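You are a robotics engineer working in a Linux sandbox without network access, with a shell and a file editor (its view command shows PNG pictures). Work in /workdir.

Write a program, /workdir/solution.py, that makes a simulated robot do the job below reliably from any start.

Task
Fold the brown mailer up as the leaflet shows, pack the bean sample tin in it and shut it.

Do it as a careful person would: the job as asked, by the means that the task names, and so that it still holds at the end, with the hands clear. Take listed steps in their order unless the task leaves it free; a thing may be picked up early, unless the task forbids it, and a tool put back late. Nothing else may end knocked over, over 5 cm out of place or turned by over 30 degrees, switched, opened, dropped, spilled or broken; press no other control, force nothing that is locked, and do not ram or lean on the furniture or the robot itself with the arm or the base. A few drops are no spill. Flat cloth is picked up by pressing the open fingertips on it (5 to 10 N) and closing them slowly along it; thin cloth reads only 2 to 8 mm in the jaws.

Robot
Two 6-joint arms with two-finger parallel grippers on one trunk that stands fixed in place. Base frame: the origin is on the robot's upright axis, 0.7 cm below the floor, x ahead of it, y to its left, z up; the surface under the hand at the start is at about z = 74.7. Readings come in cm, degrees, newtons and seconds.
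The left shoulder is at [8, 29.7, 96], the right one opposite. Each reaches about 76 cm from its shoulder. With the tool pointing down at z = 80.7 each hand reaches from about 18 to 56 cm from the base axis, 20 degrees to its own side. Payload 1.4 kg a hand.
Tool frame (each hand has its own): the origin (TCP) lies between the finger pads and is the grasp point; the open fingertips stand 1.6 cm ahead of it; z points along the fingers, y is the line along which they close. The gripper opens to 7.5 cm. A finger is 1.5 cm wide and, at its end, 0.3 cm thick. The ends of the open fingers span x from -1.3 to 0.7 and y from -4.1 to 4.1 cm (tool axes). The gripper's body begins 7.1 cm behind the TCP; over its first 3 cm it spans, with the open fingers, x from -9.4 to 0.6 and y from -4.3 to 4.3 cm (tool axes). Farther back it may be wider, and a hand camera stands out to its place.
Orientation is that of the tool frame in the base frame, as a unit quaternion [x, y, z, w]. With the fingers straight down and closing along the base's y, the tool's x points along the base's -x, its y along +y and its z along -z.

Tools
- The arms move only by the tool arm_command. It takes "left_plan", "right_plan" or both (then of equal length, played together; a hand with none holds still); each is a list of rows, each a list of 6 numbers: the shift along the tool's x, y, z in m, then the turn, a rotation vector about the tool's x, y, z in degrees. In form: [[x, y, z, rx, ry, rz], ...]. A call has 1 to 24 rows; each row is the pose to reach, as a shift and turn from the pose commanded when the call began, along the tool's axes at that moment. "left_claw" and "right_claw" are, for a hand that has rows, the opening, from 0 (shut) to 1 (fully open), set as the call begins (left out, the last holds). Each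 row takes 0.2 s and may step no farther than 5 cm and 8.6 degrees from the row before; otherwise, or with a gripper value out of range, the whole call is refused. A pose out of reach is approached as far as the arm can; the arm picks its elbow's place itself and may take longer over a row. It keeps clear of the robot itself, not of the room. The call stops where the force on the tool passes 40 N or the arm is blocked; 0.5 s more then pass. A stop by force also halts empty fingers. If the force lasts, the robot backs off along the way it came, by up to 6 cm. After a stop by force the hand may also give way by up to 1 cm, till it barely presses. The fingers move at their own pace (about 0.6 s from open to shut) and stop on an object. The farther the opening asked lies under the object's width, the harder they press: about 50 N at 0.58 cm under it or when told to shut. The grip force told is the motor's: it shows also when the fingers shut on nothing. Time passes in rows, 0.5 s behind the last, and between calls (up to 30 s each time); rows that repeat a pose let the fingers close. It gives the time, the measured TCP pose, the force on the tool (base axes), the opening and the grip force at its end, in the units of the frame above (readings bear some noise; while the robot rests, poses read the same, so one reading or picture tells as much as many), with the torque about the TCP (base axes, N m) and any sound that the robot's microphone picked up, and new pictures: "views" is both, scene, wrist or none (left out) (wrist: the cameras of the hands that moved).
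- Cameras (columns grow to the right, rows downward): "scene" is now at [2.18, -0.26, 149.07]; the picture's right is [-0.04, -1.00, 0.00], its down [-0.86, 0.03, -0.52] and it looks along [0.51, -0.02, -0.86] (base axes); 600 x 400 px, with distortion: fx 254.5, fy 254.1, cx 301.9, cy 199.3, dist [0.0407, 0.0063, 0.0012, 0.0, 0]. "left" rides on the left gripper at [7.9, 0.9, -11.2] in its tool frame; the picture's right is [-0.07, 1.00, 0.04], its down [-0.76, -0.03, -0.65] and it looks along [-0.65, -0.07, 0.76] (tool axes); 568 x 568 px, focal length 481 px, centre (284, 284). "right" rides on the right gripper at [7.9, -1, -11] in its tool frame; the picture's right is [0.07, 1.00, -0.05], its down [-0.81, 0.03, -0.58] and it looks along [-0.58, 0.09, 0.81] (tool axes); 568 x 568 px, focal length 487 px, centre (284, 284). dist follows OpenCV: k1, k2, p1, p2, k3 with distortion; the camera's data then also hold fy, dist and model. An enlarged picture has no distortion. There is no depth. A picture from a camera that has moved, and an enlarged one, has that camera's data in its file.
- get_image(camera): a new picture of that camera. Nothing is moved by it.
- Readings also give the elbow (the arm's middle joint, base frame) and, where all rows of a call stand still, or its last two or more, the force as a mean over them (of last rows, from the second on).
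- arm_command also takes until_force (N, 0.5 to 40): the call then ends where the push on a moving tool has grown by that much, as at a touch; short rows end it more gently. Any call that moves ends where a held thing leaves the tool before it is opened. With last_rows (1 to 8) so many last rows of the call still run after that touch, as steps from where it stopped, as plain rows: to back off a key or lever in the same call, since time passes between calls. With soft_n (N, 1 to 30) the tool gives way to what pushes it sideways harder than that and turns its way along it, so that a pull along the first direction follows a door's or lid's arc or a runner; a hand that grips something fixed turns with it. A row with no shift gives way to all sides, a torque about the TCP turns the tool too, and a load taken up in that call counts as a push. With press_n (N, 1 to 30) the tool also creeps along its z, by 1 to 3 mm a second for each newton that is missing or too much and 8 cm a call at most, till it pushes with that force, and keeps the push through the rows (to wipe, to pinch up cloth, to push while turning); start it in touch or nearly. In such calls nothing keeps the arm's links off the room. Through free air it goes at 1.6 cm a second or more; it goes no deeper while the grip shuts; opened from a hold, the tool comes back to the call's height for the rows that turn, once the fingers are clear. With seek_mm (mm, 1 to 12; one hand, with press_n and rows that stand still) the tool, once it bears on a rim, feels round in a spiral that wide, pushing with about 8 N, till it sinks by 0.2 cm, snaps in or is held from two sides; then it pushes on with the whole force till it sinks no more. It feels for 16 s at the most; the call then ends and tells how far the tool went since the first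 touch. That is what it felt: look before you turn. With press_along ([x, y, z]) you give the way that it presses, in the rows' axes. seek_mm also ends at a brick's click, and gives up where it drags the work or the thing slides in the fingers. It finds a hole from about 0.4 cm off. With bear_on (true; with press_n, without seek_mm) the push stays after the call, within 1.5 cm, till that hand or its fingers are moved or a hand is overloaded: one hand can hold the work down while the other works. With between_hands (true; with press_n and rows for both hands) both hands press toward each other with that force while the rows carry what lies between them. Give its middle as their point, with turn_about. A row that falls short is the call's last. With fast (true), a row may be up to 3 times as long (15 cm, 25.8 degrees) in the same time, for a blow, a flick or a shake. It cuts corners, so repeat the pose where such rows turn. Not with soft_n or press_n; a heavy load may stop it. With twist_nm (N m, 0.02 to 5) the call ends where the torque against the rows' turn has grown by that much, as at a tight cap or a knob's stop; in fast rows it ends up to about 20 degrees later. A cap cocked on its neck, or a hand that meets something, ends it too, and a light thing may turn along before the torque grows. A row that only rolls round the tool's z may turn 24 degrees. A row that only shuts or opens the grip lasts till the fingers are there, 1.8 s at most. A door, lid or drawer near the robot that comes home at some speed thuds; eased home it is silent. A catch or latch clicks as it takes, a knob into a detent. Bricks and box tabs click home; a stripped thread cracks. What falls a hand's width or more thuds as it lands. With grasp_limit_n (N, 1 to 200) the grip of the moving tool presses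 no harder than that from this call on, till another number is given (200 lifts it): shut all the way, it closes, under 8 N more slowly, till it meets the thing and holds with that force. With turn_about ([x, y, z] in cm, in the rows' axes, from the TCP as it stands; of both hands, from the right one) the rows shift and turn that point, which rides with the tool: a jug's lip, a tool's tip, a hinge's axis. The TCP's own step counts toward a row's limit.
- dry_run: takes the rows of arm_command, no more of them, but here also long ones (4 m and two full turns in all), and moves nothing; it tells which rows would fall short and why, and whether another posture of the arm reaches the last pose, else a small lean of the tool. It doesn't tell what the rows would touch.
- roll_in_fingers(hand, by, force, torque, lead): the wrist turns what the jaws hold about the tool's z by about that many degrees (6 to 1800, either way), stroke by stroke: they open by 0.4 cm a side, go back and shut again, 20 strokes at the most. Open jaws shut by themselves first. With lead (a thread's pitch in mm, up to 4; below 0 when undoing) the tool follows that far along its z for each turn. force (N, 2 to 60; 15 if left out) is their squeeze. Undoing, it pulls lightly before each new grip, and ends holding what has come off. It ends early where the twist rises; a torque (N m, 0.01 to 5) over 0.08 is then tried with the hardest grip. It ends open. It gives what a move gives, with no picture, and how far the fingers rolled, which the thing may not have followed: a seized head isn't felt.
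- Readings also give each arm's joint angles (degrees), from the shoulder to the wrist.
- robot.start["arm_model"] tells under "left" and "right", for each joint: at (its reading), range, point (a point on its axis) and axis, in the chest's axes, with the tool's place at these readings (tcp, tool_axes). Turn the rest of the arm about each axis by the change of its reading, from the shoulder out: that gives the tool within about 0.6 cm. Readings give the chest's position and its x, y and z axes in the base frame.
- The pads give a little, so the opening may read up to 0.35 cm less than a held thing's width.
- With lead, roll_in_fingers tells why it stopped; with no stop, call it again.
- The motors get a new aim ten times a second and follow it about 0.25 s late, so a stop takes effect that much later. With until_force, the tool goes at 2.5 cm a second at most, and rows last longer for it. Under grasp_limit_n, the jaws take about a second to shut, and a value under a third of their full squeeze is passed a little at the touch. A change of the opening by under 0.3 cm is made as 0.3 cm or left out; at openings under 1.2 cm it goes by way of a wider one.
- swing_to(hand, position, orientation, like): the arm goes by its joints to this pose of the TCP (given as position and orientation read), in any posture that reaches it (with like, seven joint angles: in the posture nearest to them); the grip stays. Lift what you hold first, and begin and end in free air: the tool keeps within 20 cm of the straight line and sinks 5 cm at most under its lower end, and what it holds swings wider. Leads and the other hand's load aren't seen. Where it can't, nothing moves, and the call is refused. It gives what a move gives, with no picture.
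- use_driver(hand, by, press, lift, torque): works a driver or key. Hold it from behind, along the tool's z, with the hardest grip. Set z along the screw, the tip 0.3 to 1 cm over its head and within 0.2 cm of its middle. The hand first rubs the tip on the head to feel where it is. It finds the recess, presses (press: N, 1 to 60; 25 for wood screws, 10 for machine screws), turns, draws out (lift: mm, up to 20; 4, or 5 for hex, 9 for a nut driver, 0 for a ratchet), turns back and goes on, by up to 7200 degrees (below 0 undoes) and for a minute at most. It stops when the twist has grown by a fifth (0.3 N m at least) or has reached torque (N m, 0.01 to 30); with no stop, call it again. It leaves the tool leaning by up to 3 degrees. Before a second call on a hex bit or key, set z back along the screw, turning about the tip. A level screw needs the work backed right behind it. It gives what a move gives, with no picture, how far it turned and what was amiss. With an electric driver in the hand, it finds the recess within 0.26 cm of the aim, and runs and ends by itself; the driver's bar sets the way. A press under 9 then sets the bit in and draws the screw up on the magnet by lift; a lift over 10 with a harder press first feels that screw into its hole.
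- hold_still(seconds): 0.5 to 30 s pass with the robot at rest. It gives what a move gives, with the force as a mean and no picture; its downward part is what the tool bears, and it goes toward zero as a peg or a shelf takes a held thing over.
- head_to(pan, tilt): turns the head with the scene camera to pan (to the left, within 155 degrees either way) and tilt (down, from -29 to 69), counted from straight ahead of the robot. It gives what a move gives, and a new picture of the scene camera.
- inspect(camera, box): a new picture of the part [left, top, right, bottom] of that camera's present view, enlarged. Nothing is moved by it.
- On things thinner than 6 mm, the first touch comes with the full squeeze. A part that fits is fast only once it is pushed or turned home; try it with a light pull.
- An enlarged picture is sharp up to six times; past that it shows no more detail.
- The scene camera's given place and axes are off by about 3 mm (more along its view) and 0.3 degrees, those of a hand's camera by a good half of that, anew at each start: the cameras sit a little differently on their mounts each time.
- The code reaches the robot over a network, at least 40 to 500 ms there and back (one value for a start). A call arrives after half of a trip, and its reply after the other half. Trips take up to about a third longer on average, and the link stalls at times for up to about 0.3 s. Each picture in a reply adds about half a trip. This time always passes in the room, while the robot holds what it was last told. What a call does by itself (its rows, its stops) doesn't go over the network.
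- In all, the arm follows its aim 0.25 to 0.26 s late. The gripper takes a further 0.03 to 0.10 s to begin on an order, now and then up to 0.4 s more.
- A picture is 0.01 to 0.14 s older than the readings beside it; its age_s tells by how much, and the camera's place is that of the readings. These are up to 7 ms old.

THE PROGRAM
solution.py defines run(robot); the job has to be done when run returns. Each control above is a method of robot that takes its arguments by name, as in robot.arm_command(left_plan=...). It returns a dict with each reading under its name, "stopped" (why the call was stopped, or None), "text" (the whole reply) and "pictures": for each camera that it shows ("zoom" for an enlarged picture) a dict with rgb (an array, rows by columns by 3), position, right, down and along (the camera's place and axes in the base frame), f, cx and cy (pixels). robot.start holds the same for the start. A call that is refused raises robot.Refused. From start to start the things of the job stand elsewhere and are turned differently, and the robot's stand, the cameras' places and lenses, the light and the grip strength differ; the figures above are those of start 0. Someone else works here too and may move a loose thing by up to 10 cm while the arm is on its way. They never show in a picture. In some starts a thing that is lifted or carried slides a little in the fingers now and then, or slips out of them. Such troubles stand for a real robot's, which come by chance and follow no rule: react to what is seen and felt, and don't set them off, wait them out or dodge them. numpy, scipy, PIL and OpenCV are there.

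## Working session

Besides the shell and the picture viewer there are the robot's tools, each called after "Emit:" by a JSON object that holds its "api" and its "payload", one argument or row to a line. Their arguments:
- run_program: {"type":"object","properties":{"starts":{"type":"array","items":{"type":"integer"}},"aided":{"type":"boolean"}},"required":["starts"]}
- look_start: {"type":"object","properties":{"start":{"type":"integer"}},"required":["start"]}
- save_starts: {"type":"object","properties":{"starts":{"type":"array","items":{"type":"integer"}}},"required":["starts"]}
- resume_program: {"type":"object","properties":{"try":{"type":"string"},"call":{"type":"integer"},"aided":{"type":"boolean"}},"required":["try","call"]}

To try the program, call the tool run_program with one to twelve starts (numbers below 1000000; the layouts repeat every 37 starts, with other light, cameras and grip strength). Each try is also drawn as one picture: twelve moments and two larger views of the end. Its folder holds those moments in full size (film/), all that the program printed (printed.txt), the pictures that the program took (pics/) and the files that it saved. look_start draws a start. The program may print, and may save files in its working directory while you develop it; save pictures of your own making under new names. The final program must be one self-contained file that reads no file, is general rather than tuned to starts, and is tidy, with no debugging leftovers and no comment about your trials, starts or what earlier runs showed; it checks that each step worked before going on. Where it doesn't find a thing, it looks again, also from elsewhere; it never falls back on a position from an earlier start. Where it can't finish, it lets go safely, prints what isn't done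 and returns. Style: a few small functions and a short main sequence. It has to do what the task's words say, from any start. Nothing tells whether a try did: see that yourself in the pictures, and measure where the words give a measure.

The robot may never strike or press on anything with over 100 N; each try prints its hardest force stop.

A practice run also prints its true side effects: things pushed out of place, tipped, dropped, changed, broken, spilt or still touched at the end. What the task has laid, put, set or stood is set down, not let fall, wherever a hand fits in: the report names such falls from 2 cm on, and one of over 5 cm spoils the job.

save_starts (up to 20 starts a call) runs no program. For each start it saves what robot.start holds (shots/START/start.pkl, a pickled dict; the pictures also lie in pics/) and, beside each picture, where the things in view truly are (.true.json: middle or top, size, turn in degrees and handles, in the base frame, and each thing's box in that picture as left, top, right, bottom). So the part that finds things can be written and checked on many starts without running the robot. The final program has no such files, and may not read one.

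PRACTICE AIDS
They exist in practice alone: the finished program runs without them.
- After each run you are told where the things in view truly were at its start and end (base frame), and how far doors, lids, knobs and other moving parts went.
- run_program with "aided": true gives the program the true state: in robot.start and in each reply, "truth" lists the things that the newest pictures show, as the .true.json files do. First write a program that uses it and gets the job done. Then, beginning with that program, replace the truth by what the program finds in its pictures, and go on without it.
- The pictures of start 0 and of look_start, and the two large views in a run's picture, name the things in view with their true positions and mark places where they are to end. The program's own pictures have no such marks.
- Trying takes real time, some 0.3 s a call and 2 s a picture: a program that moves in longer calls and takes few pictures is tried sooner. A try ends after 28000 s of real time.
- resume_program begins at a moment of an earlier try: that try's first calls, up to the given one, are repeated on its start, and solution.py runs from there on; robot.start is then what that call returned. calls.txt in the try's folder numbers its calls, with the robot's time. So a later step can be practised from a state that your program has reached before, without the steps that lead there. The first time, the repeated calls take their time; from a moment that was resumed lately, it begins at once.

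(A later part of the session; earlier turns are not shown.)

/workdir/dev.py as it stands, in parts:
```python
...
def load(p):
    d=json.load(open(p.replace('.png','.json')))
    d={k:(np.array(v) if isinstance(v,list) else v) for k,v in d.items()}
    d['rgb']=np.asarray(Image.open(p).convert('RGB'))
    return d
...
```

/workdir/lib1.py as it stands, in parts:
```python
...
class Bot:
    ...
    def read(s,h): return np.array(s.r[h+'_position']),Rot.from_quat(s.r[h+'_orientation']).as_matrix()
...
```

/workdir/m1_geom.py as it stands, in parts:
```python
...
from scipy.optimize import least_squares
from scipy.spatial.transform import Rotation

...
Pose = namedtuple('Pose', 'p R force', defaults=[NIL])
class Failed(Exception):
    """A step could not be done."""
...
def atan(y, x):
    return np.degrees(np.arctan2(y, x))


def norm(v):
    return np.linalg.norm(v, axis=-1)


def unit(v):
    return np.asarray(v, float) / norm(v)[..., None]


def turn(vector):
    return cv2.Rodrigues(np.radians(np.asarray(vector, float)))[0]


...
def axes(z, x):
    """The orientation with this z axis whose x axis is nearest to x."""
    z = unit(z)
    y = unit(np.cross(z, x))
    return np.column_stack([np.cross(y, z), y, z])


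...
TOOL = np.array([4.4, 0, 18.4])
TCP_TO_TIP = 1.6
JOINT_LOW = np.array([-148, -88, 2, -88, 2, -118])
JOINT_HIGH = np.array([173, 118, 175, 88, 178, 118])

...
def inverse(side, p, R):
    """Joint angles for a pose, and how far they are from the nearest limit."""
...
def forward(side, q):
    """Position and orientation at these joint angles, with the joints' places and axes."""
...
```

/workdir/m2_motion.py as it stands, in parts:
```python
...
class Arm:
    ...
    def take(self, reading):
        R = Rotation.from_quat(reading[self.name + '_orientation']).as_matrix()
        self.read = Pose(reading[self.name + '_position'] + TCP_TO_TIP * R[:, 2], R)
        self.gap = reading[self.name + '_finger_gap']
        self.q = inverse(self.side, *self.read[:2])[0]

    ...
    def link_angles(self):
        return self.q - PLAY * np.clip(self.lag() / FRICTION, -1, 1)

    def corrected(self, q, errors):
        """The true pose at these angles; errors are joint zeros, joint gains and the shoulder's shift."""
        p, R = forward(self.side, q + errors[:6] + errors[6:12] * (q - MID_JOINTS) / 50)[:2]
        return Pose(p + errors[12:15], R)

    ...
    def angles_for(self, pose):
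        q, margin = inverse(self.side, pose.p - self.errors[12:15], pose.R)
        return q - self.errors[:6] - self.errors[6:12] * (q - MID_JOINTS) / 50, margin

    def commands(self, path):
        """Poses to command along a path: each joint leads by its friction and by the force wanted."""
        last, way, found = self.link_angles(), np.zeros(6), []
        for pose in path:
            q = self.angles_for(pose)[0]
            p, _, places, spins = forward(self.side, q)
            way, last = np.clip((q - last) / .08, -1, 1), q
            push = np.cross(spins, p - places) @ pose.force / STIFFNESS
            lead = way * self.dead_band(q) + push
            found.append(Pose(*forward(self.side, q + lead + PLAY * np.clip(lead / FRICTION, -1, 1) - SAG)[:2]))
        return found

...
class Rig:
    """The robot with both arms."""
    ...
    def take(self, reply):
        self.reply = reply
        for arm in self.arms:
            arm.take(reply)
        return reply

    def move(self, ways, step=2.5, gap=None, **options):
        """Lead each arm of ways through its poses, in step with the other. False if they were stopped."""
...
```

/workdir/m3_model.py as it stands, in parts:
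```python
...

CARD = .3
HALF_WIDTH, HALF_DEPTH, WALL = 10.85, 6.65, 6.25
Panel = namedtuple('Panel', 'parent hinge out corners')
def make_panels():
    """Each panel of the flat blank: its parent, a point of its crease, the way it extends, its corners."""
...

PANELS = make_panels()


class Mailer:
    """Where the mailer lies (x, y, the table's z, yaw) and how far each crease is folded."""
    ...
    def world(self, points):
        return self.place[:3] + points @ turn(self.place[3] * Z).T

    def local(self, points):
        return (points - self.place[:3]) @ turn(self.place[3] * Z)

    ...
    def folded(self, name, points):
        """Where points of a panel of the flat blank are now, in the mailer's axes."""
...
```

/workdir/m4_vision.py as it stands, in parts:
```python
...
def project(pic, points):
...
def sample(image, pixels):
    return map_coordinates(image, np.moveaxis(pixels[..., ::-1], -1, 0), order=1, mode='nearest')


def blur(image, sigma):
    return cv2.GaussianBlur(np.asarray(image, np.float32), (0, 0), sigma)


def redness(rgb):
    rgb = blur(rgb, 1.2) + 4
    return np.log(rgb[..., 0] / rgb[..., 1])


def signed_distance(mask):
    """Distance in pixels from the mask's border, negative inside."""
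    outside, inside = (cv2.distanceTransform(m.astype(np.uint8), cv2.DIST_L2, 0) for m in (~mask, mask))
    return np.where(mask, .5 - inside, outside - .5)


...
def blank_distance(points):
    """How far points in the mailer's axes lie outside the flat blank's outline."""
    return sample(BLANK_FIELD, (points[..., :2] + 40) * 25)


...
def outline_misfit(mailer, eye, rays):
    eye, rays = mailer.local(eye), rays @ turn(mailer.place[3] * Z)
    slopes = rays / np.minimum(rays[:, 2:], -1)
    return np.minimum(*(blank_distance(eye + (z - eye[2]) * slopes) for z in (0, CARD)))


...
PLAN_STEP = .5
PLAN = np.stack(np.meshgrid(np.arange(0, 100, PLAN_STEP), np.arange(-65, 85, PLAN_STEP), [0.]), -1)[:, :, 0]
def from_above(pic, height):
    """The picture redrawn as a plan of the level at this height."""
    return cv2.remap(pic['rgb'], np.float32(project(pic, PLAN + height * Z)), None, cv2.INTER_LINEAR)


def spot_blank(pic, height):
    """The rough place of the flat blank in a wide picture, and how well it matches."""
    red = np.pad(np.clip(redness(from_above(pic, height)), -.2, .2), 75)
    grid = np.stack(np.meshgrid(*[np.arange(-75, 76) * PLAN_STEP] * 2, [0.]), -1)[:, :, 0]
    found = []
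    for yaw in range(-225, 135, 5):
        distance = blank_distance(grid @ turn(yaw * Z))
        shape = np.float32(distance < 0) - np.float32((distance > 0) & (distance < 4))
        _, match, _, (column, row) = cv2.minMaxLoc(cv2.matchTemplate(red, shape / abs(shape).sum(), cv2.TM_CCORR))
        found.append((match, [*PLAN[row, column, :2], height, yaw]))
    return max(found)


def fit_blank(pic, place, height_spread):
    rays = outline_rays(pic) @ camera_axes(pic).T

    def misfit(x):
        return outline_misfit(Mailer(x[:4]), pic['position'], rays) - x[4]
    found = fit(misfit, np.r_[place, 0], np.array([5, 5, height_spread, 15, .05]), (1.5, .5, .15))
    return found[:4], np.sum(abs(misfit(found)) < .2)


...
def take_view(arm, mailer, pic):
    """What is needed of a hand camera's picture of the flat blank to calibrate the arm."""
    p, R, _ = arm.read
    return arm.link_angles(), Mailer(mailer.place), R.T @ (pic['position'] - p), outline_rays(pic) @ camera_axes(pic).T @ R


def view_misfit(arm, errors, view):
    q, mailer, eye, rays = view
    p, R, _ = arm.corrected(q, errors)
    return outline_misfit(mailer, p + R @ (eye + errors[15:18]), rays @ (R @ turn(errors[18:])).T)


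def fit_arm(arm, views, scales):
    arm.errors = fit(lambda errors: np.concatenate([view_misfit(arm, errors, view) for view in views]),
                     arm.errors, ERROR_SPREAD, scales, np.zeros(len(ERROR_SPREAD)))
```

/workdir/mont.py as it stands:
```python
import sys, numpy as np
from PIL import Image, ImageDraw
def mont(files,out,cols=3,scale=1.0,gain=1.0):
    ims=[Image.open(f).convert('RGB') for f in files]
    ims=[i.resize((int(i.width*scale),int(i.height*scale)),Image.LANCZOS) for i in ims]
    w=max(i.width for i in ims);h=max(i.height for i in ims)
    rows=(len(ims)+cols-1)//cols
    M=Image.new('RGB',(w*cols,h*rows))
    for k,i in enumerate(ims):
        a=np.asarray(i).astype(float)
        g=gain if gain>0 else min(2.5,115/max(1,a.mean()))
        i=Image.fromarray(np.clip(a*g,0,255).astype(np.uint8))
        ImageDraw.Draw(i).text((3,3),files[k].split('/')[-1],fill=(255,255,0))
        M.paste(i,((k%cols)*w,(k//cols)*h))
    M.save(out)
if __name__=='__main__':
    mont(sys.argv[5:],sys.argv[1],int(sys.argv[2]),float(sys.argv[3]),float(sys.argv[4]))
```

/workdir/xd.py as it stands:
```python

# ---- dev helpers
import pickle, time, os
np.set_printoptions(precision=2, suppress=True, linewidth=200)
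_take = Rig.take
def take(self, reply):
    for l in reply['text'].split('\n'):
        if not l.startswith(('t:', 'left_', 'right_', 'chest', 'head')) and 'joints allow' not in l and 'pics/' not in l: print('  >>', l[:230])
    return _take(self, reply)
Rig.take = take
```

View /tmp/m.png

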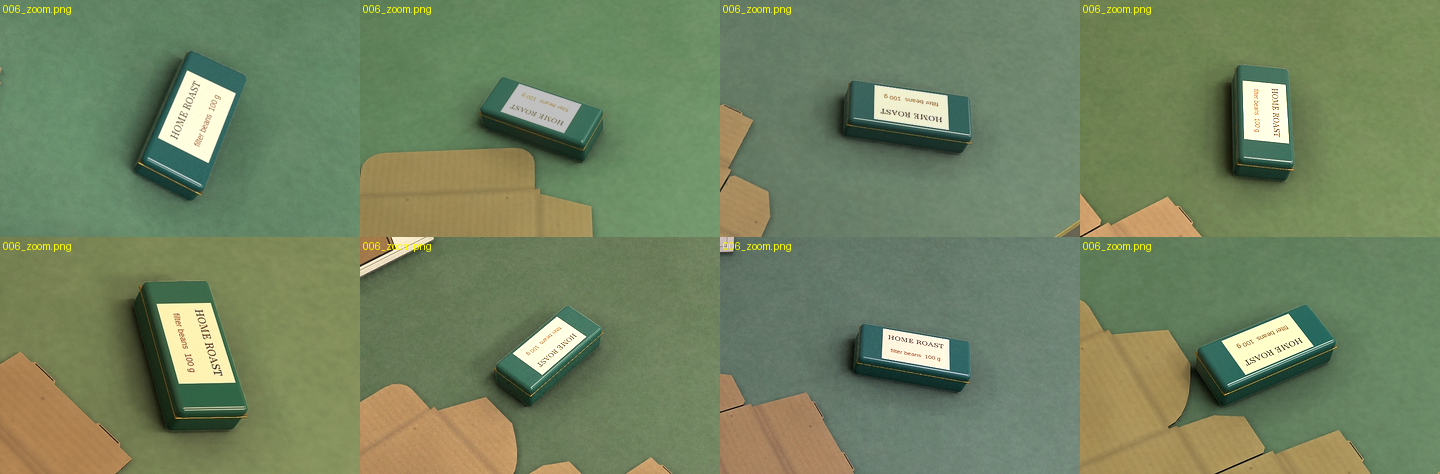

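```bash
cd /workdir && python3 - <<'E'
import re
s=open('m4_vision.py').read()
a=s.index('def spot_blank');b=s.index('def fit_blank')
s=s[:a]+'''def best_match(plan, weights, reach, yaws):
    """Where and how turned a pattern of weights fits a plan best: the match, x, y and the yaw."""
    count = int(reach / PLAN_STEP)
    grid = np.stack(np.meshgrid(*[np.arange(-count, count + 1) * PLAN_STEP] * 2, [0.]), -1)[:, :, 0]
    plan, found = np.pad(np.float32(plan), count, mode='edge'), []
    for yaw in yaws:
        high, low = weights(grid @ turn(yaw * Z))
        pattern = np.float32(high / high.sum() - low / low.sum())
        _, match, _, (column, row) = cv2.minMaxLoc(cv2.matchTemplate(plan, pattern, cv2.TM_CCORR))
        found.append((match, *PLAN[row, column, :2], yaw))
    return max(found)


def spot_blank(pic):
    """The rough place of the flat blank in a wide picture, or None."""
    def weights(points):
        return blank_distance(points) < 0, abs(blank_distance(points) - 2) < 2
    plan = np.clip(redness(from_above(pic, TABLE_GUESS)), -.2, .2)
    match, x, y, yaw = best_match(plan, weights, 37, range(-225, 135, 5))
    return [x, y, TABLE_GUESS, yaw] if match > .13 else None


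def spot_tin(pic, table):
    """The rough place of the tin in a wide picture, by its pale label on the dark teal lid, or None."""
    def weights(points):
        along, across = abs(points[..., 0]), abs(points[..., 1])
        return (along < 3.3) & (across < 1.8), (abs(along - 5.1) < .8) & (across < 2.2)
    plan = blur(from_above(pic, table + TIN[2]), .6) + 4
    match, x, y, yaw = best_match(np.clip(np.log(plan[..., 0] / plan[..., 1]), -.9, -.1), weights, 7, range(0, 180, 10))
    return np.array([x, y, table, yaw]) if match > .25 else None


def fit_tin(pic, place):
    """The tin's exact place from its label in a close picture, or None."""
    grid = np.stack(np.meshgrid(*[np.arange(-100, 101) / 10] * 2, [TIN[2]]), -1)[:, :, 0] + place[:3]
    red = sample(blur(pic['rgb'][..., 0], 1), project(pic, grid))
    pale = np.uint8(red > .6 * np.percentile(red[80:121, 80:121], 80))
    pale = cv2.morphologyEx(pale, cv2.MORPH_OPEN, np.ones((3, 3)))
    for contour in cv2.findContours(pale, cv2.RETR_LIST, cv2.CHAIN_APPROX_SIMPLE)[0]:
        middle, sides, yaw = cv2.minAreaRect(contour)
        if norm(np.sort(sides) / 10 - LABEL) < .8:
            return np.array([*grid[0, 0, :2] + np.array(middle) / 10, place[2], yaw + 90 * (sides[1] > sides[0])])
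    return None


def map_table(pic, mailer):
    """The table's front edge (its inward normal and offset), and balls that fence off the leaflet."""
    red = redness(from_above(pic, mailer.place[2]))
    distance = blank_distance(mailer.local(PLAN))
    table, card = np.percentile(red[abs(distance - 4) < 2], 40), np.median(red[distance < -1])
    green = cv2.morphologyEx(np.uint8(red < .75 * table + .25 * card), cv2.MORPH_OPEN, np.ones((7, 7)))
    _, labels = cv2.connectedComponents(green | np.uint8(distance < 2))
    top = (labels == np.median(labels[distance < 0])) & (green > 0)
    hull = cv2.convexHull(np.float32(PLAN[top][:, :2]))[:, 0]
    sides = np.roll(hull, -1, 0) - hull
    normals = np.column_stack([-sides[:, 1], sides[:, 0], np.zeros(len(hull))])
    beside = (normals @ [1, 1, 0] > .4 * norm(normals)) * (hull + sides / 2 > [MOUNT_SHADOW, -60]).all(1)
    k = np.argmax(norm(normals) * beside)
    inward = unit(normals[k])
    offset = inward[:2] @ hull[k] - .7
    strange = np.uint8(~top & (distance > 2) & (PLAN @ inward > offset + 35) & (PLAN[..., 0] > MOUNT_SHADOW))
    strange = cv2.morphologyEx(strange, cv2.MORPH_OPEN, cv2.getStructuringElement(cv2.MORPH_ELLIPSE, (17, 17)))
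    rim = PLAN[abs(signed_distance(strange > 0) + 6) < .5][::3]
    fence = [np.column_stack([rim + .5 * h * unit(rim) + (mailer.place[2] + h) * Z, np.full(len(rim), 3.2)])
             for h in range(1, 27, 5)]
    return (inward, offset), np.vstack(fence)


'''+s[b:]
open('m4_vision.py','w').write(s)
s=open('m3_model.py').read()
s=s.replace("CARD = .3\n","TABLE_GUESS = 74.2\nTIN, LABEL = (12.5, 5.5, 3.4), (4.4, 7.5)\nCARD = .3\n")
s=s.replace('''PANELS = make_panels()
''','''def cover(panel):
    """Points spread over a panel and along its rim."""
    corners = panel.corners
    rim = np.vstack([np.linspace(a, b, int(norm(b - a)) + 1, endpoint=False)
                     for a, b in zip(corners, np.roll(corners, -1, 0))])
    inside = [(u, v, CARD / 2) for u, v in product(np.arange(-24, 32, 1.2), repeat=2)
              if cv2.pointPolygonTest(np.float32(corners[:, :2]), (u, v), True) > .5]
    return np.array([*rim, *inside])


PANELS = make_panels()
COVER = {name: cover(panel) for name, panel in PANELS.items()}
''')
s=s.rstrip()+'''

    def balls(self):
        points = np.vstack([self.folded(name, COVER[name]) for name in PANELS])
        points = self.world(points[points[:, 2] > CARD])
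        return np.column_stack([points, np.full(len(points), CARD)])

'''
open('m3_model.py','w').write(s)
s=open('m1_geom.py').read()
s=s.replace("from scipy.spatial.transform","from scipy.spatial.distance import cdist\nfrom scipy.spatial.transform")
s=s.replace("TCP_TO_TIP = 1.6\n","TCP_TO_TIP = 1.6\nMOUNT_FRONT, MOUNT_TOP, MOUNT_SHADOW = 15.5, 89.3, 22\n")
s=s.rstrip()+'''


def hand_balls(gap):
    """Balls (x, y, z, radius) that make up a gripper and its camera, in the hand's axes."""
    finger = [(0, .15, .5, .5), (0, .3, 1.5, .6), (-1.3, .3, 1.5, .6), *((x, .45, 3, .75) for x in (-.1, -1.5, -2.8)),
              *((x, 1, 5, 1.1) for x in (-.5, -2.5, -4.6)), *((x, 1.4, 7, 1.5) for x in (-.8, -3.2, -5.6, -8))]
    return np.array([(x, s * (gap / 2 + y), -back, r) for s in (1, -1) for x, y, back, r in finger]
                    + [(x, y, -9.1, 1.9) for x in (-1, -4.4, -7.8) for y in (-3, 0, 3)]
                    + [(-4.4, 0, -back, 3.1) for back in (12, 15, 18.4)]
                    + [(1, 0, -13.5, 1.3), (4, 0, -13.5, 1.3), (7.9, 0, -12.7, 2.5)])


def arm_balls(side, q, gap):
    p, R, places, spins = forward(side, q)
    hand = hand_balls(gap)
    hand[:, :3] = p + hand[:, :3] @ R.T
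    limb = [*np.linspace(places[2], places[3], 6), places[4] + 5.5 * side * spins[4]]
    return np.vstack([hand, np.column_stack([limb, [6.5, 5, 4.5, 4.5, 4.5, 4.5, 3.8]])])


def ball_gap(some, others):
    return (cdist(some[:, :3], others[:, :3]) - some[:, 3:] - others[:, 3]).min(initial=99)

'''
open('m1_geom.py','w').write(s)
s=open('m2_motion.py').read()
s=s.replace('''    def commands(self, path):''','''    def balls(self, pose, gap=None):
        q = inverse(self.side, pose.p - self.errors[12:15], pose.R)[0]
        return arm_balls(self.side, q, self.gap if gap is None else gap) + [*self.errors[12:15], 0]

    def commands(self, path):''')
open('m2_motion.py','w').write(s)
E
cat > m5_bench.py <<'E'

# ---------------------------------------------------------------- the bench

PARKED = np.array([-60, -15, 95, 72, 90, 0])


class Bench(Rig):
    """The robot with all that it knows of the table, the leaflet, the mailer and the tin."""

    def __init__(self, robot):
        super().__init__(robot)
        self.mailer = Mailer([0, 0, TABLE_GUESS, 0])
        self.tin = self.edge = self.wide = None
        self.fence = np.zeros((0, 4))
        self.random = np.random.default_rng(0)

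    def inland(self, points):
        """How far points lie from the table's front edge."""
        return points @ self.edge[0] - self.edge[1]

    def tin_balls(self):
        if self.tin is None:
            return np.zeros((0, 4))
        points = np.array(list(product(np.linspace(-4.8, 4.8, 5), (-1.3, 1.3), [1.7])))
        return np.column_stack([self.tin[:3] + points @ turn(self.tin[3] * Z).T, np.full(len(points), 2.)])

    def things(self):
        return np.vstack([self.fence, self.tin_balls(), self.mailer.balls()])

    def other(self, arm):
        return self.left if arm is self.right else self.right

    def room(self, arm, pose, things, gap=None):
        """The least distance of the arm from these things, the table and the robot's mount."""
        balls = arm.balls(pose, gap)
        x, _, z, r = balls.T
        mount = np.hypot(np.maximum(x - MOUNT_FRONT, 0), np.maximum(z - MOUNT_TOP, 0)) - r - 2
        return min(ball_gap(balls, things), mount.min(), (z - r).min() - self.mailer.place[2])

    def route(self, arm, goal):
        """A way through free air, even in the joints, with detours as far as they are needed."""
        other = self.other(arm)
        things = np.vstack([self.things(), other.balls(other.pose()) + [0, 0, 0, 2]])
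        ends = np.array([arm.link_angles(), arm.angles_for(goal)[0]])
        rooms = [min(3, self.room(arm, pose, things) - .3) for pose in (arm.pose(), goal)]
        for attempt in range(600):
            detour = self.random.normal(size=(2, 6)) * [1, 1, 1, 1, .6, 1] + [0, -1, 0, 0, 0, 0]
            knots = np.linspace(*ends, 4) + np.pad(detour, ((1, 1), (0, 0))) * min(attempt / 5, 25)
            knots = np.clip(knots, JOINT_LOW + 2, JOINT_HIGH - 2)
            way = [arm.corrected(q, arm.errors) for a, b in zip(knots, knots[1:])
                   for q in np.linspace(a, b, int(max(abs(b - a) / [3, 3, 3, 5, 5, 6])) + 2)[1:]]
            if all(self.room(arm, pose, things) > min(3, *(r + norm(pose.p - end.p) / 6 for r, end in
                                                           zip(rooms, (way[0], goal)))) for pose in way):
                return way
        raise Failed(f'the {arm.name} hand finds no free way')

    def travel(self, arm, goal, gap=None, **options):
        if gap is not None and abs(gap - arm.gap) > .3:
            self.move({arm: [arm.goal]}, gap=gap)
        if not self.move({arm: self.route(arm, goal)}, step=4.4, **options):
            raise Failed(f'the {arm.name} hand was stopped on its way')

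    def park(self, *arms):
        for arm in arms:
            self.travel(arm, arm.corrected(PARKED, arm.errors))

    def look_wide(self, pan=12, tilt=56):
        self.wide = self.take(self.robot.head_to(pan=pan, tilt=tilt))['pictures']['scene']
        return self.wide

    def look_close(self, point, width):
        half = np.array([width / 2, width / 3])
        middle = np.clip(project(self.wide, point), half, [600, 400] - half)
        box = np.r_[middle - half, middle + half].astype(int).tolist()
        self.seen = self.robot.inspect(camera='scene', box=box)
        return self.seen['pictures']['zoom']


GAZES = (12, 56), (-15, 56), (35, 58), (10, 45)


def survey(bench):
    """Find the blank, the table's edge and the leaflet."""
    bench.move({arm: [Pose(*forward(arm.side, q)[:2]) for q in np.linspace(arm.q, [arm.q[0], *PARKED[1:]], 4)]
                for arm in bench.arms}, step=4, gap=0)
    bench.park(*bench.arms)
    for gaze in GAZES:
        place = spot_blank(bench.look_wide(*gaze))
        if place is not None:
            place, support = fit_blank(bench.look_close(Mailer(place).world(6 * V), 240), place, 1.5)
            if support > 120:
                bench.mailer = Mailer(place)
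                bench.edge, bench.fence = map_table(bench.wide, bench.mailer)
                return
    raise Failed('the flat mailer was not found')


def find_tin(bench):
    for gaze in GAZES:
        place = spot_tin(bench.look_wide(*gaze), bench.mailer.place[2])
        bench.tin = None if place is None else fit_tin(bench.look_close(place[:3] + TIN[2] * Z, 102), place)
        if bench.tin is not None:
            return
    raise Failed('the tin was not found')


def viewpoints(bench, arm, count):
    """Poses, as unlike each other as can be, from which the hand's camera sees corners of the blank."""
    things, found = bench.things(), []
    for _ in range(1500):
        lean, tilt, roll, distance = bench.random.uniform([-5, -10, -110, 25], [35, 50, 110, 32])
        R = turn(-lean * V) @ turn(-arm.side * tilt * U) @ axes(-Z, -U) @ turn(roll * Z)
        corner = bench.mailer.world(bench.random.choice([[17, -8, 0], [17, 8, 0], [12, 14, 0], [10, 25, 0]])
                                    * [bench.random.choice([-1, 1]), 1, 1])
        pose = Pose(corner - R @ ([7.9, 0, -12.7] + distance * unit([-.4, 0, 1])), R)
        q, margin = arm.angles_for(pose)
        if margin > 10 and bench.inland(corner) > 5 and corner[0] > 26 and bench.room(arm, pose, things) > 4:
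            found.append((q / [15, 20, 25, 25, 20, 50], pose))
    chosen = [min(found, key=lambda view: norm(view[0] - np.mean([q for q, _ in found], 0)))]
    while len(chosen) < count:
        chosen.append(max(found, key=lambda view: min(norm(view[0] - q) for q, _ in chosen)))
    return [pose for _, pose in chosen[:1] + sorted(chosen[1:], key=lambda view: view[0][5])]


def calibrate(bench, arm):
    """Learn how the arm truly stands at its readings, from its camera's pictures of the flat blank."""
    views = []
    for pose in viewpoints(bench, arm, 10):
        bench.travel(arm, pose)
        views.append(take_view(arm, bench.mailer, bench.robot.get_image(camera=arm.name)['pictures'][arm.name]))
    fit_arm(arm, views, (2.5, 1.2, .5, .2))
    bench.park(arm)
    return views

E
cat > /tmp/a.py <<'E'
import glob,time,pickle
for f in sorted(glob.glob('m[1-9]_*.py')): exec(open(f).read())
np.set_printoptions(precision=2,suppress=True,linewidth=200)
ims=[]
for s in (0,2,4,5,8,11,13,14):
    d=pickle.load(open(f'runs/011_start{s}/survey.pkl','rb'));t=time.time()
    m=[t for t in d['truth'] if t['name']=='bean sample tin'][0];T=np.r_[m['centre'][:2],m['foot_top_z'][0],m['yaw']]
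    M=Mailer(fit_blank(d['zoom'],spot_blank(d['wide']),1.5)[0])
    p=spot_tin(d['wide'],M.place[2]);p2=fit_tin(d['tin'],p)
    e,f=map_table(d['wide'],M)
    print(s,p-T,None if p2 is None else p2-T,atan(e[0][1],e[0][0]).round(),e[1].round(1),len(f))
    im=from_above(d['wide'],M.place[2]).copy();im[abs(PLAN@e[0]-e[1])<.25]=255,0,0
    for b in f[:len(f)//5]: cv2.circle(im,(int(b[0]*2),int(b[1]*2+130)),6,(0,0,255))
    ims.append(im.transpose(1,0,2)[::-1,::-1])
cv2.imwrite('/tmp/m.png',np.vstack([np.hstack(ims[:4]),np.hstack(ims[4:])])[...,::-1])
E
python3 /tmp/a.py
```

```text
0 [  0.1   -0.2    0.06 179.  ] [  0.03  -0.5    0.06 179.87] -8.0 24.0 252
2 [-0.4 -0.1  0.4  1. ] [ 0.02 -0.18  0.4  -0.77] 21.0 33.8 450
4 [-0.4   0.2   1.04 -2.  ] [-0.3   0.05  1.04 -2.  ] 44.0 11.4 330
5 [ -0.1    0.5    0.09 175.  ] [ -0.18   0.53   0.09 179.69] 14.0 24.8 414
8 [ -0.2    0.4    0.27 177.  ] [  0.06  -0.11   0.27 179.99] 20.0 24.9 468
11 [-0.2  -1.    0.63  1.  ] [-0.15 -0.8   0.63 -0.14] 31.0 27.9 336
13 [  0.2   -0.3   -0.14 181.  ] [ -0.    -0.2   -0.14 181.  ] 32.0 17.7 336
14 [ 0.2  -0.3  -0.14  1.  ] [ 0.51 -0.04 -0.14 -0.34] 34.0 30.8 348
```

View /tmp/m.png

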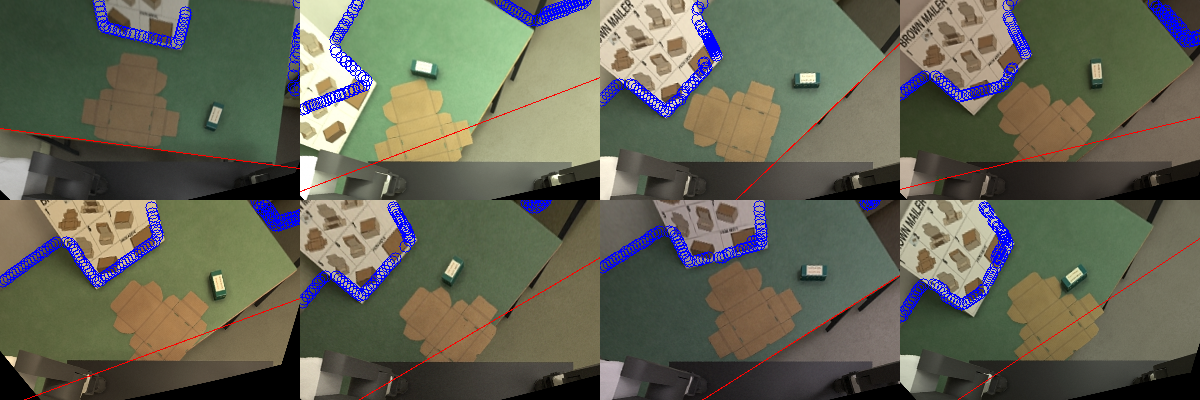

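```bash
cd /workdir && python3 - <<'E'
s=open('m4_vision.py').read()
a=s.index("    hull = cv2.convexHull(np.float32(PLAN[top]");b=s.index("    strange = np.uint8(~top")
s=s[:a]+'''    points = PLAN[top]

    def support(way):
        return np.sum((points @ way < (points @ way).min() + 1) & (points[:, 0] > MOUNT_SHADOW + 2))
    inward = max((turn(angle * Z) @ U for angle in np.arange(-35, 80, .5)), key=support)
    offset = (points @ inward).min() - .5
'''+s[b:]
open('m4_vision.py','w').write(s)
E
python3 /tmp/a.py | cut -d']' -f3
cat >> xd.py <<'E'
LOG = []
_send = Rig.send
def send(self, commands, options):
    before = {a.name: (a.q.copy(), a.command) for a in commands}
    ok = _send(self, commands, options)
    for a in commands: LOG.append((a.name, before[a.name][0], [inverse(a.side, *c[:2])[0] for c in ([before[a.name][1]] + commands[a])[-3:]], a.q.copy(), a.goal.force, a.angles_for(a.goal)[0]))
    return ok
Rig.send = send
E
cat > x2.py <<'E'
def run(robot):
    b=Bench(robot);t=time.process_time();survey(b);out={}
    for a in b.arms:
        v=calibrate(b,a);e=[view_misfit(a,a.errors,w) for w in v]
        print(a.name,a.errors.round(1),[(len(x),round(100*np.median(abs(x)))) for x in e],time.process_time()-t)
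        w=[]
        for pose in viewpoints(b,a,10):
            b.travel(a,pose);w.append(take_view(a,b.mailer,robot.get_image(camera=a.name)['pictures'][a.name]))
        T=[]
        for lean,tilt,roll in ((0,0,0),(0,30,0),(20,15,60),(20,0,-60),(25,35,30)):
            R=turn(-lean*V)@turn(-a.side*tilt*U)@axes(-Z,-U)@turn(a.side*roll*Z)
            p=b.mailer.world(np.array([0,5,.3]))
            if a.angles_for(Pose(p,R))[1]<4: continue
            b.travel(a,Pose(p+3*Z,R));b.move({a:[Pose(p,R),Pose(p,R,-7*Z)]},step=1)
            P=a.pose();low=min((P.p+P.R@[x,y,0])[2] for x in(-.5,.6) for y in(-.25,.25));T.append((a.link_angles(),p[2]));print('touch %.2f'%(low-p[2]),end=' ')
            b.move({a:[Pose(p+3*Z,R)]})
        print();b.park(a);out[a.name]=(v,w,T)
    pickle.dump(({k:([(q,m.place,e,r) for q,m,e,r in v+w],T) for k,(v,w,T) in out.items()},LOG),open('log.pkl','wb'))
E
./mk x2.py
```

```text
 -7.0 24.1 246
 58.0 16.8 282
 44.0 11.2 330
 40.0 12.3 324
 36.0 14.3 384
 51.0 13.2 294
 32.0 17.6 336
 58.0 11.1 360
```

Emit:
{"api": "run_program", "payload": {
  "starts": [0,4,11],
  "aided": true
}}

```text
start 0: the program ran to its end; ended at 343 s after 127 calls; force stops 0; side effects: none; picture: runs/012_start0/film.png
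truly, at the start (base frame, cm): brown mailer middle [40.6, 20.1, 74.8], turned -98.0 degrees; bean sample tin middle [40.4, -21.3, 76.4], turned -19.0 degrees; brown mailer inside top [41.0, 20.1, 75.0], turned -98.0 degrees; brown mailer front wall middle [30.9, 21.6, 74.8], turned to 0.0 degrees (shut 90.0, open 0.0); brown mailer right inner wall middle [37.6, -0.6, 74.8], turned to 0.0 degrees (shut 90.0, open 0.0); brown mailer right wall top middle [38.0, 2.8, 74.8], turned to 0.0 degrees (shut 90.0, open 0.0); brown mailer right front ear middle [29.1, 8.2, 74.8], turned to -0.0 degrees (shut 90.0, open 0.0); brown mailer left front ear middle [33.0, 34.9, 74.8], turned to -0.0 degrees (shut 90.0, open 0.0); brown mailer right outer wall middle [38.6, 6.3, 74.8], turned to 0.0 degrees (shut 90.0, open 0.0); brown mailer left outer wall middle [42.6, 34.0, 74.8], turned to 0.0 degrees (shut 90.0, open 0.0); brown mailer left wall top middle [43.1, 37.4, 74.8], turned to 0.0 degrees (shut 90.0, open 0.0); brown mailer left inner wall middle [43.6, 40.8, 74.8], turned to 0.0 degrees (shut 90.0, open 0.0); brown mailer back wall middle [50.3, 18.7, 74.8], turned to -0.0 degrees (shut 90.0, open 0.0); brown mailer right back ear middle [48.2, 5.4, 74.8], turned to 0.0 degrees (shut 90.0, open 0.0); brown mailer left back ear middle [52.1, 32.1, 74.8], turned to 0.0 degrees (shut 90.0, open 0.0); brown mailer lid middle [59.8, 17.3, 74.8], turned to -0.0 degrees (shut 90.0, open 0.0)
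truly, at the end (base frame, cm): brown mailer middle [40.4, 20.0, 74.8], turned -98.0 degrees; bean sample tin middle [40.4, -21.3, 76.4], turned -19.0 degrees; brown mailer inside top [40.8, 19.9, 75.0], turned -98.0 degrees; brown mailer left front ear middle [32.8, 34.7, 74.8], turned to 0.0 degrees (shut 90.0, open 0.0); brown mailer left inner wall middle [43.4, 40.7, 74.8], turned to -0.0 degrees (shut 90.0, open 0.0); brown mailer left wall top middle [42.9, 37.3, 74.8], turned to -0.0 degrees (shut 90.0, open 0.0)
truly, parts that move: brown mailer front wall turns from 90 (shut) to 0 (open) degrees: 0 at the start, 0 to 0 on the way, 0 at the end; brown mailer right inner wall turns from 90 (shut) to 0 (open) degrees: 0 at the start, 0 to 0 on the way, -0 at the end; brown mailer right wall top turns from 90 (shut) to 0 (open) degrees: 0 at the start, 0 to 0 on the way, -0 at the end; brown mailer right front ear turns from 90 (shut) to 0 (open) degrees: -0 at the start, -0 to -0 on the way, 0 at the end; brown mailer left front ear turns from 90 (shut) to 0 (open) degrees: -0 at the start, -0 to -0 on the way, 0 at the end; brown mailer right outer wall turns from 90 (shut) to 0 (open) degrees: 0 at the start, 0 to 0 on the way, 0 at the end; brown mailer left outer wall turns from 90 (shut) to 0 (open) degrees: 0 at the start, 0 to 0 on the way, 0 at the end; brown mailer left wall top turns from 90 (shut) to 0 (open) degrees: 0 at the start, 0 to 0 on the way, -0 at the end
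left [ 0.8 -0.7  1.  -1.6  3.1 -2.9 -0.2  0.2 -0.2 -0.  -0.4  0.  -0.1 -1.2  0.1 -0.  -0.1 -0.2  0.  -0.3  0.1] [(294, 7), (518, 5), (420, 13), (429, 13), (337, 3), (402, 25), (370, 20), (400, 17), (215, 4), (298, 6)] 2.1131481090000004
touch -0.02 touch -0.11 touch -0.10 touch -0.09 touch -0.17 
right [ 0.  -0.1  0.8  0.1  1.2 -2.8 -0.3  0.2 -0.   0.3 -0.1  0.   0.6 -0.2  0.2  0.1  0.1  0.  -0.2  0.2 -0.1] [(327, 9), (371, 25), (372, 6), (163, 10), (504, 8), (258, 10), (378, 8), (458, 7), (383, 3), (467, 46)] 4.587793857
touch -0.10

start 4: the program ran to its end; ended at 332 s after 132 calls; force stops 0; side effects: none; picture: runs/012_start4/film.png
truly, at the start (base frame, cm): brown mailer middle [34.8, 10.8, 73.6], turned -18.0 degrees; bean sample tin middle [58.4, -18.2, 75.2], turned 92.0 degrees; brown mailer inside top [34.9, 11.2, 73.8], turned -18.0 degrees; brown mailer back wall middle [37.9, 20.1, 73.6], turned to -0.0 degrees (shut 90.0, open 0.0); brown mailer left back ear middle [25.0, 24.3, 73.6], turned to 0.0 degrees (shut 90.0, open 0.0); brown mailer lid middle [40.9, 29.3, 73.6], turned to -0.0 degrees (shut 90.0, open 0.0); brown mailer right back ear middle [50.6, 15.7, 73.6], turned to 0.0 degrees (shut 90.0, open 0.0); brown mailer left outer wall middle [21.5, 15.2, 73.6], turned to 0.0 degrees (shut 90.0, open 0.0); brown mailer front wall middle [31.7, 1.5, 73.6], turned to 0.0 degrees (shut 90.0, open 0.0); brown mailer right outer wall middle [48.0, 6.4, 73.6], turned to 0.0 degrees (shut 90.0, open 0.0); brown mailer left lid wing middle [29.5, 33.2, 73.6], turned to 0.0 degrees (shut 90.0, open 0.0); brown mailer right wall top middle [51.3, 5.3, 73.6], turned to 0.0 degrees (shut 90.0, open 0.0); brown mailer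 right lid wing middle [52.4, 25.6, 73.6], turned to 0.0 degrees (shut 90.0, open 0.0); brown mailer left front ear middle [18.9, 5.9, 73.6], turned to -0.0 degrees (shut 90.0, open 0.0); brown mailer right front ear middle [44.5, -2.6, 73.6], turned to -0.0 degrees (shut 90.0, open 0.0); brown mailer right inner wall middle [54.6, 4.2, 73.6], turned to 0.0 degrees (shut 90.0, open 0.0)
truly, at the end (base frame, cm): brown mailer middle [34.5, 10.6, 73.6], turned -19.0 degrees; bean sample tin middle [58.4, -18.2, 75.2], turned 92.0 degrees; brown mailer inside top [34.6, 11.0, 73.8], turned -19.0 degrees; brown mailer left lid wing middle [29.3, 33.1, 73.6], turned to 0.0 degrees (shut 90.0, open 0.0)
truly, parts that move: brown mailer back wall turns from 90 (shut) to 0 (open) degrees: -0 at the start, -0 to -0 on the way, -0 at the end; brown mailer left back ear turns from 90 (shut) to 0 (open) degrees: 0 at the start, 0 to 0 on the way, 0 at the end; brown mailer lid turns from 90 (shut) to 0 (open) degrees: -0 at the start, -0 to -0 on the way, 0 at the end; brown mailer right back ear turns from 90 (shut) to 0 (open) degrees: 0 at the start, 0 to 0 on the way, 0 at the end; brown mailer left outer wall turns from 90 (shut) to 0 (open) degrees: 0 at the start, 0 to 0 on the way, 0 at the end; brown mailer front wall turns from 90 (shut) to 0 (open) degrees: 0 at the start, 0 to 0 on the way, 0 at the end; brown mailer right outer wall turns from 90 (shut) to 0 (open) degrees: 0 at the start, 0 to 0 on the way, 0 at the end; brown mailer left lid wing turns from 90 (shut) to 0 (open) degrees: 0 at the start, 0 to 0 on the way, 0 at the end
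left [-0.1 -0.6 -0.9  0.2  0.2 -1.3 -0.2  1.1  0.4 -0.3 -0.3  0.1 -0.6 -0.3  0.5  0.3 -0.1 -0.1  0.  -0.1  0.1] [(441, 10), (299, 8), (418, 8), (483, 7), (457, 3), (321, 4), (287, 9), (261, 4), (358, 101), (337, 9)] 1.978176039
touch -0.10 touch -0.28 touch -0.40 touch -0.39 touch -0.53 
right [ 0.3 -1.1  2.3  0.2 -0.7 -3.4 -0.   0.  -0.6 -0.4 -0.5  0.1  1.4 -0.   0.8 -0.2  0.1  0.   0.2  0.2 -0.1] [(379, 21), (525, 10), (469, 9), (436, 22), (388, 14), (348, 10), (412, 9), (376, 10), (444, 5), (345, 7)] 4.3687294770000005
touch -0.23 touch -0.22 touch -0.11

start 11: the program ran to its end; ended at 349 s after 138 calls; force stops 0; side effects: none; picture: runs/012_start11/film.png
truly, at the start (base frame, cm): brown mailer middle [29.8, 6.3, 74.2], turned -39.0 degrees; bean sample tin middle [62.7, 9.0, 75.8], turned 149.0 degrees; brown mailer inside top [30.1, 6.6, 74.4], turned -39.0 degrees; brown mailer left lid wing middle [32.8, 29.1, 74.2], turned to 0.0 degrees (shut 90.0, open 0.0); brown mailer front wall middle [23.7, -1.3, 74.2], turned to 0.0 degrees (shut 90.0, open 0.0); brown mailer lid middle [42.1, 21.4, 74.2], turned to -0.0 degrees (shut 90.0, open 0.0); brown mailer right front ear middle [34.2, -9.7, 74.2], turned to -0.0 degrees (shut 90.0, open 0.0); brown mailer tuck flap middle [47.9, 28.6, 74.2], turned to -0.0 degrees (shut 90.0, open 0.0); brown mailer left back ear middle [25.5, 22.3, 74.2], turned to 0.0 degrees (shut 90.0, open 0.0); brown mailer right outer wall middle [40.7, -2.5, 74.2], turned to 0.0 degrees (shut 90.0, open 0.0); brown mailer back wall middle [36.0, 13.9, 74.2], turned to -0.0 degrees (shut 90.0, open 0.0); brown mailer right wall top middle [43.4, -4.7, 74.2], turned to 0.0 degrees (shut 90.0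, open 0.0); brown mailer right inner wall middle [46.1, -6.9, 74.2], turned to 0.0 degrees (shut 90.0, open 0.0); brown mailer right lid wing middle [51.5, 13.9, 74.2], turned to 0.0 degrees (shut 90.0, open 0.0); brown mailer left outer wall middle [19.0, 15.1, 74.2], turned to 0.0 degrees (shut 90.0, open 0.0); brown mailer right back ear middle [46.4, 5.3, 74.2], turned to 0.0 degrees (shut 90.0, open 0.0)
truly, at the end (base frame, cm): brown mailer middle [30.0, 6.0, 74.2], turned -39.0 degrees; bean sample tin middle [62.7, 9.0, 75.8], turned 149.0 degrees; brown mailer inside top [30.2, 6.3, 74.4], turned -39.0 degrees; brown mailer left lid wing middle [32.9, 28.8, 74.2], turned to 0.0 degrees (shut 90.0, open 0.0)
truly, parts that move: brown mailer left lid wing turns from 90 (shut) to 0 (open) degrees: 0 at the start, 0 to 0 on the way, 0 at the end; brown mailer front wall turns from 90 (shut) to 0 (open) degrees: 0 at the start, 0 to 0 on the way, -0 at the end; brown mailer lid turns from 90 (shut) to 0 (open) degrees: -0 at the start, -0 to -0 on the way, 0 at the end; brown mailer right front ear turns from 90 (shut) to 0 (open) degrees: -0 at the start, -0 to -0 on the way, 0 at the end; brown mailer tuck flap turns from 90 (shut) to 0 (open) degrees: -0 at the start, -0 to -0 on the way, 0 at the end; brown mailer left back ear turns from 90 (shut) to 0 (open) degrees: 0 at the start, 0 to 0 on the way, 0 at the end; brown mailer right outer wall turns from 90 (shut) to 0 (open) degrees: 0 at the start, 0 to 0 on the way, 0 at the end; brown mailer back wall turns from 90 (shut) to 0 (open) degrees: -0 at the start, -0 to -0 on the way, -0 at the end
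left [ 0.2 -0.7  1.5 -0.8 -0.8 -2.6  0.1  0.4 -0.1  0.   0.1  0.   0.4 -0.6  0.7  0.1 -0.1 -0.1  0.1 -0.   0.1] [(438, 17), (434, 253), (572, 20), (522, 5), (154, 18), (297, 6), (253, 4), (346, 9), (254, 9), (362, 12)] 2.096965699
touch 0.01 touch -0.06 touch -0.03 touch -0.05 touch -0.01 
right [-1.5  0.9 -0.2  2.  -2.3  1.6  0.3 -0.1 -0.4 -1.2  0.7  0.4  0.7 -0.6  0.7  0.   0.1  0.1  0.1 -0.  -0. ] [(469, 12), (672, 45), (292, 777), (377, 8), (488, 26), (432, 8), (541, 115), (577, 16), (540, 253), (319, 1028)] 4.8107460589999995
touch -0.16 touch -0.02 touch -0.02 touch -0.16
```

```bash
cd /workdir && cat > dl.py <<'E'
import glob,time,pickle,os,sys
os.chdir('/workdir')
for f in sorted(glob.glob('m[1-9]_*.py')): exec(compile(open(f).read(),f,'exec'))
np.set_printoptions(precision=2,suppress=True,linewidth=200)
START=pickle.load(open('shots/0/start.pkl','rb'))
class Fake: start=START
E
cat > /tmp/a.py <<'E'
exec(open('/workdir/dl.py').read())
b=Bench(Fake);out=[]
for s in (0,4,11):
    D,LOG=pickle.load(open(f'runs/012_start{s}/log.pkl','rb'))
    for a in b.arms:
        vs,T=D[a.name];a.errors=np.zeros(21);W=[]
        for q,pl,e,r in vs:
            v=(q,Mailer(pl),e,r);W.append((q,Mailer(pl),e,r[abs(view_misfit(a,a.errors,v))<3]))
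        fit_arm(a,W[:10],(2.5,1.2,.5,.2));E=[]
        for v in W:
            q,m,eye,rays=v;p,R,_=a.corrected(q,a.errors)
            f=lambda x:outline_misfit(m,p+x[:3]+turn(x[3:])@R@(eye+a.errors[15:18]),rays@(turn(x[3:])@R@turn(a.errors[18:])).T)
            x=fit(f,np.zeros(6),np.array([1,1,1,3,3,3.]),(.5,.15,.05));E.append(np.r_[x,np.median(abs(f(x))),np.mean(abs(f(x))<.1)])
            out.append((s,a.name,q,p+x[:3],turn(x[3:])@R,E[-1][-1],a.errors))
        E=np.array(E);ok=E[:,7]>.6
        print(s,a.name,'fit',np.sqrt((E[:10][ok[:10]]**2).mean(0)),'hold',np.sqrt((E[10:][ok[10:]]**2).mean(0)),ok.sum())
        L=[l for l in LOG if l[0]==a.name and not l[4].any()];r=[]
        for j in range(6):
            d=np.array([(l[2][-1][j]-l[2][-2][j],l[2][-1][j]-l[3][j]) for l in L if abs(l[2][-1][j]-l[2][0][j])>.8 and (l[2][-1][j]-l[2][-2][j])*(l[2][-2][j]-l[2][0][j])>0])
            r.append('%.2f(%.2f) %.2f(%.2f)'%(np.median(d[d[:,0]>0,1]),d[d[:,0]>0,1].std(),np.median(d[d[:,0]<0,1]),d[d[:,0]<0,1].std()))
        print('    ',' | '.join(r))
pickle.dump(out,open('/tmp/pv.pkl','wb'))
E
python3 /tmp/a.py;  python3 mont.py /tmp/m.png 5 0.55 0 $(ls runs/012_start11/pics/*right.png | sed -n 2,11p)
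```

```text
0 left fit [0.12 0.08 0.12 0.28 0.32 0.29 0.02 0.91] hold [0.12 0.09 0.15 0.41 0.42 0.23 0.02 0.91] 20
     0.40(0.19) -0.32(0.23) | 1.53(0.42) -1.33(0.47) | 0.89(0.23) -1.39(0.55) | 1.83(0.28) -1.97(0.24) | 1.14(0.22) -1.21(0.32) | 0.90(0.28) -1.68(0.29)
0 right fit [0.18 0.17 0.16 0.78 0.5  0.21 0.02 0.96] hold [0.24 0.19 0.2  0.8  0.55 0.27 0.02 0.93] 20
     0.13(0.13) -0.23(0.21) | 1.77(0.33) -1.65(0.55) | 0.90(0.19) -1.77(0.50) | 1.69(0.46) -1.89(0.91) | 1.13(0.23) -1.22(0.44) | 0.90(0.44) -1.23(0.41)
4 left fit [0.23 0.13 0.25 0.24 0.49 0.39 0.02 0.97] hold [0.19 0.16 0.23 0.34 0.52 0.42 0.02 0.97] 20
     0.23(0.16) -0.47(0.15) | 1.59(0.27) -1.22(0.49) | 0.80(0.18) -1.04(0.52) | 1.92(0.37) -1.62(0.46) | 1.45(0.26) -1.38(0.24) | 0.93(0.38) -1.93(0.28)
4 right fit [0.2  0.15 0.14 0.25 0.53 0.25 0.02 0.95] hold [0.2  0.15 0.18 0.41 0.53 0.29 0.02 0.97] 20
     0.25(0.16) -0.52(0.17) | 1.80(0.21) -1.81(0.54) | 0.75(0.32) -1.36(0.30) | 1.82(0.29) -1.87(0.34) | 1.41(0.33) -1.43(0.22) | 1.11(0.32) -1.58(0.57)
11 left fit [0.12 0.1  0.11 0.28 0.35 0.32 0.02 0.89] hold [0.08 0.13 0.1  0.28 0.43 0.34 0.02 0.89] 19
     0.39(0.18) -0.38(0.17) | 1.59(0.38) -1.17(0.37) | 0.83(0.22) -1.00(0.44) | 1.46(0.42) -1.48(0.37) | 1.71(0.20) -1.38(0.50) | 1.20(0.33) -1.73(0.46)
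11 right fit [0.25 0.21 0.28 0.52 0.54 0.27 0.02 0.93] hold [0.24 0.15 0.28 0.35 0.55 0.32 0.02 0.9 ] 18
     0.27(0.09) -0.29(0.18) | 1.80(0.36) -1.76(0.55) | 0.81(0.35) -1.58(0.39) | 1.66(0.44) -1.81(0.38) | 1.68(0.46) -1.63(0.55) | 1.12(0.30) -1.90(0.31)
```

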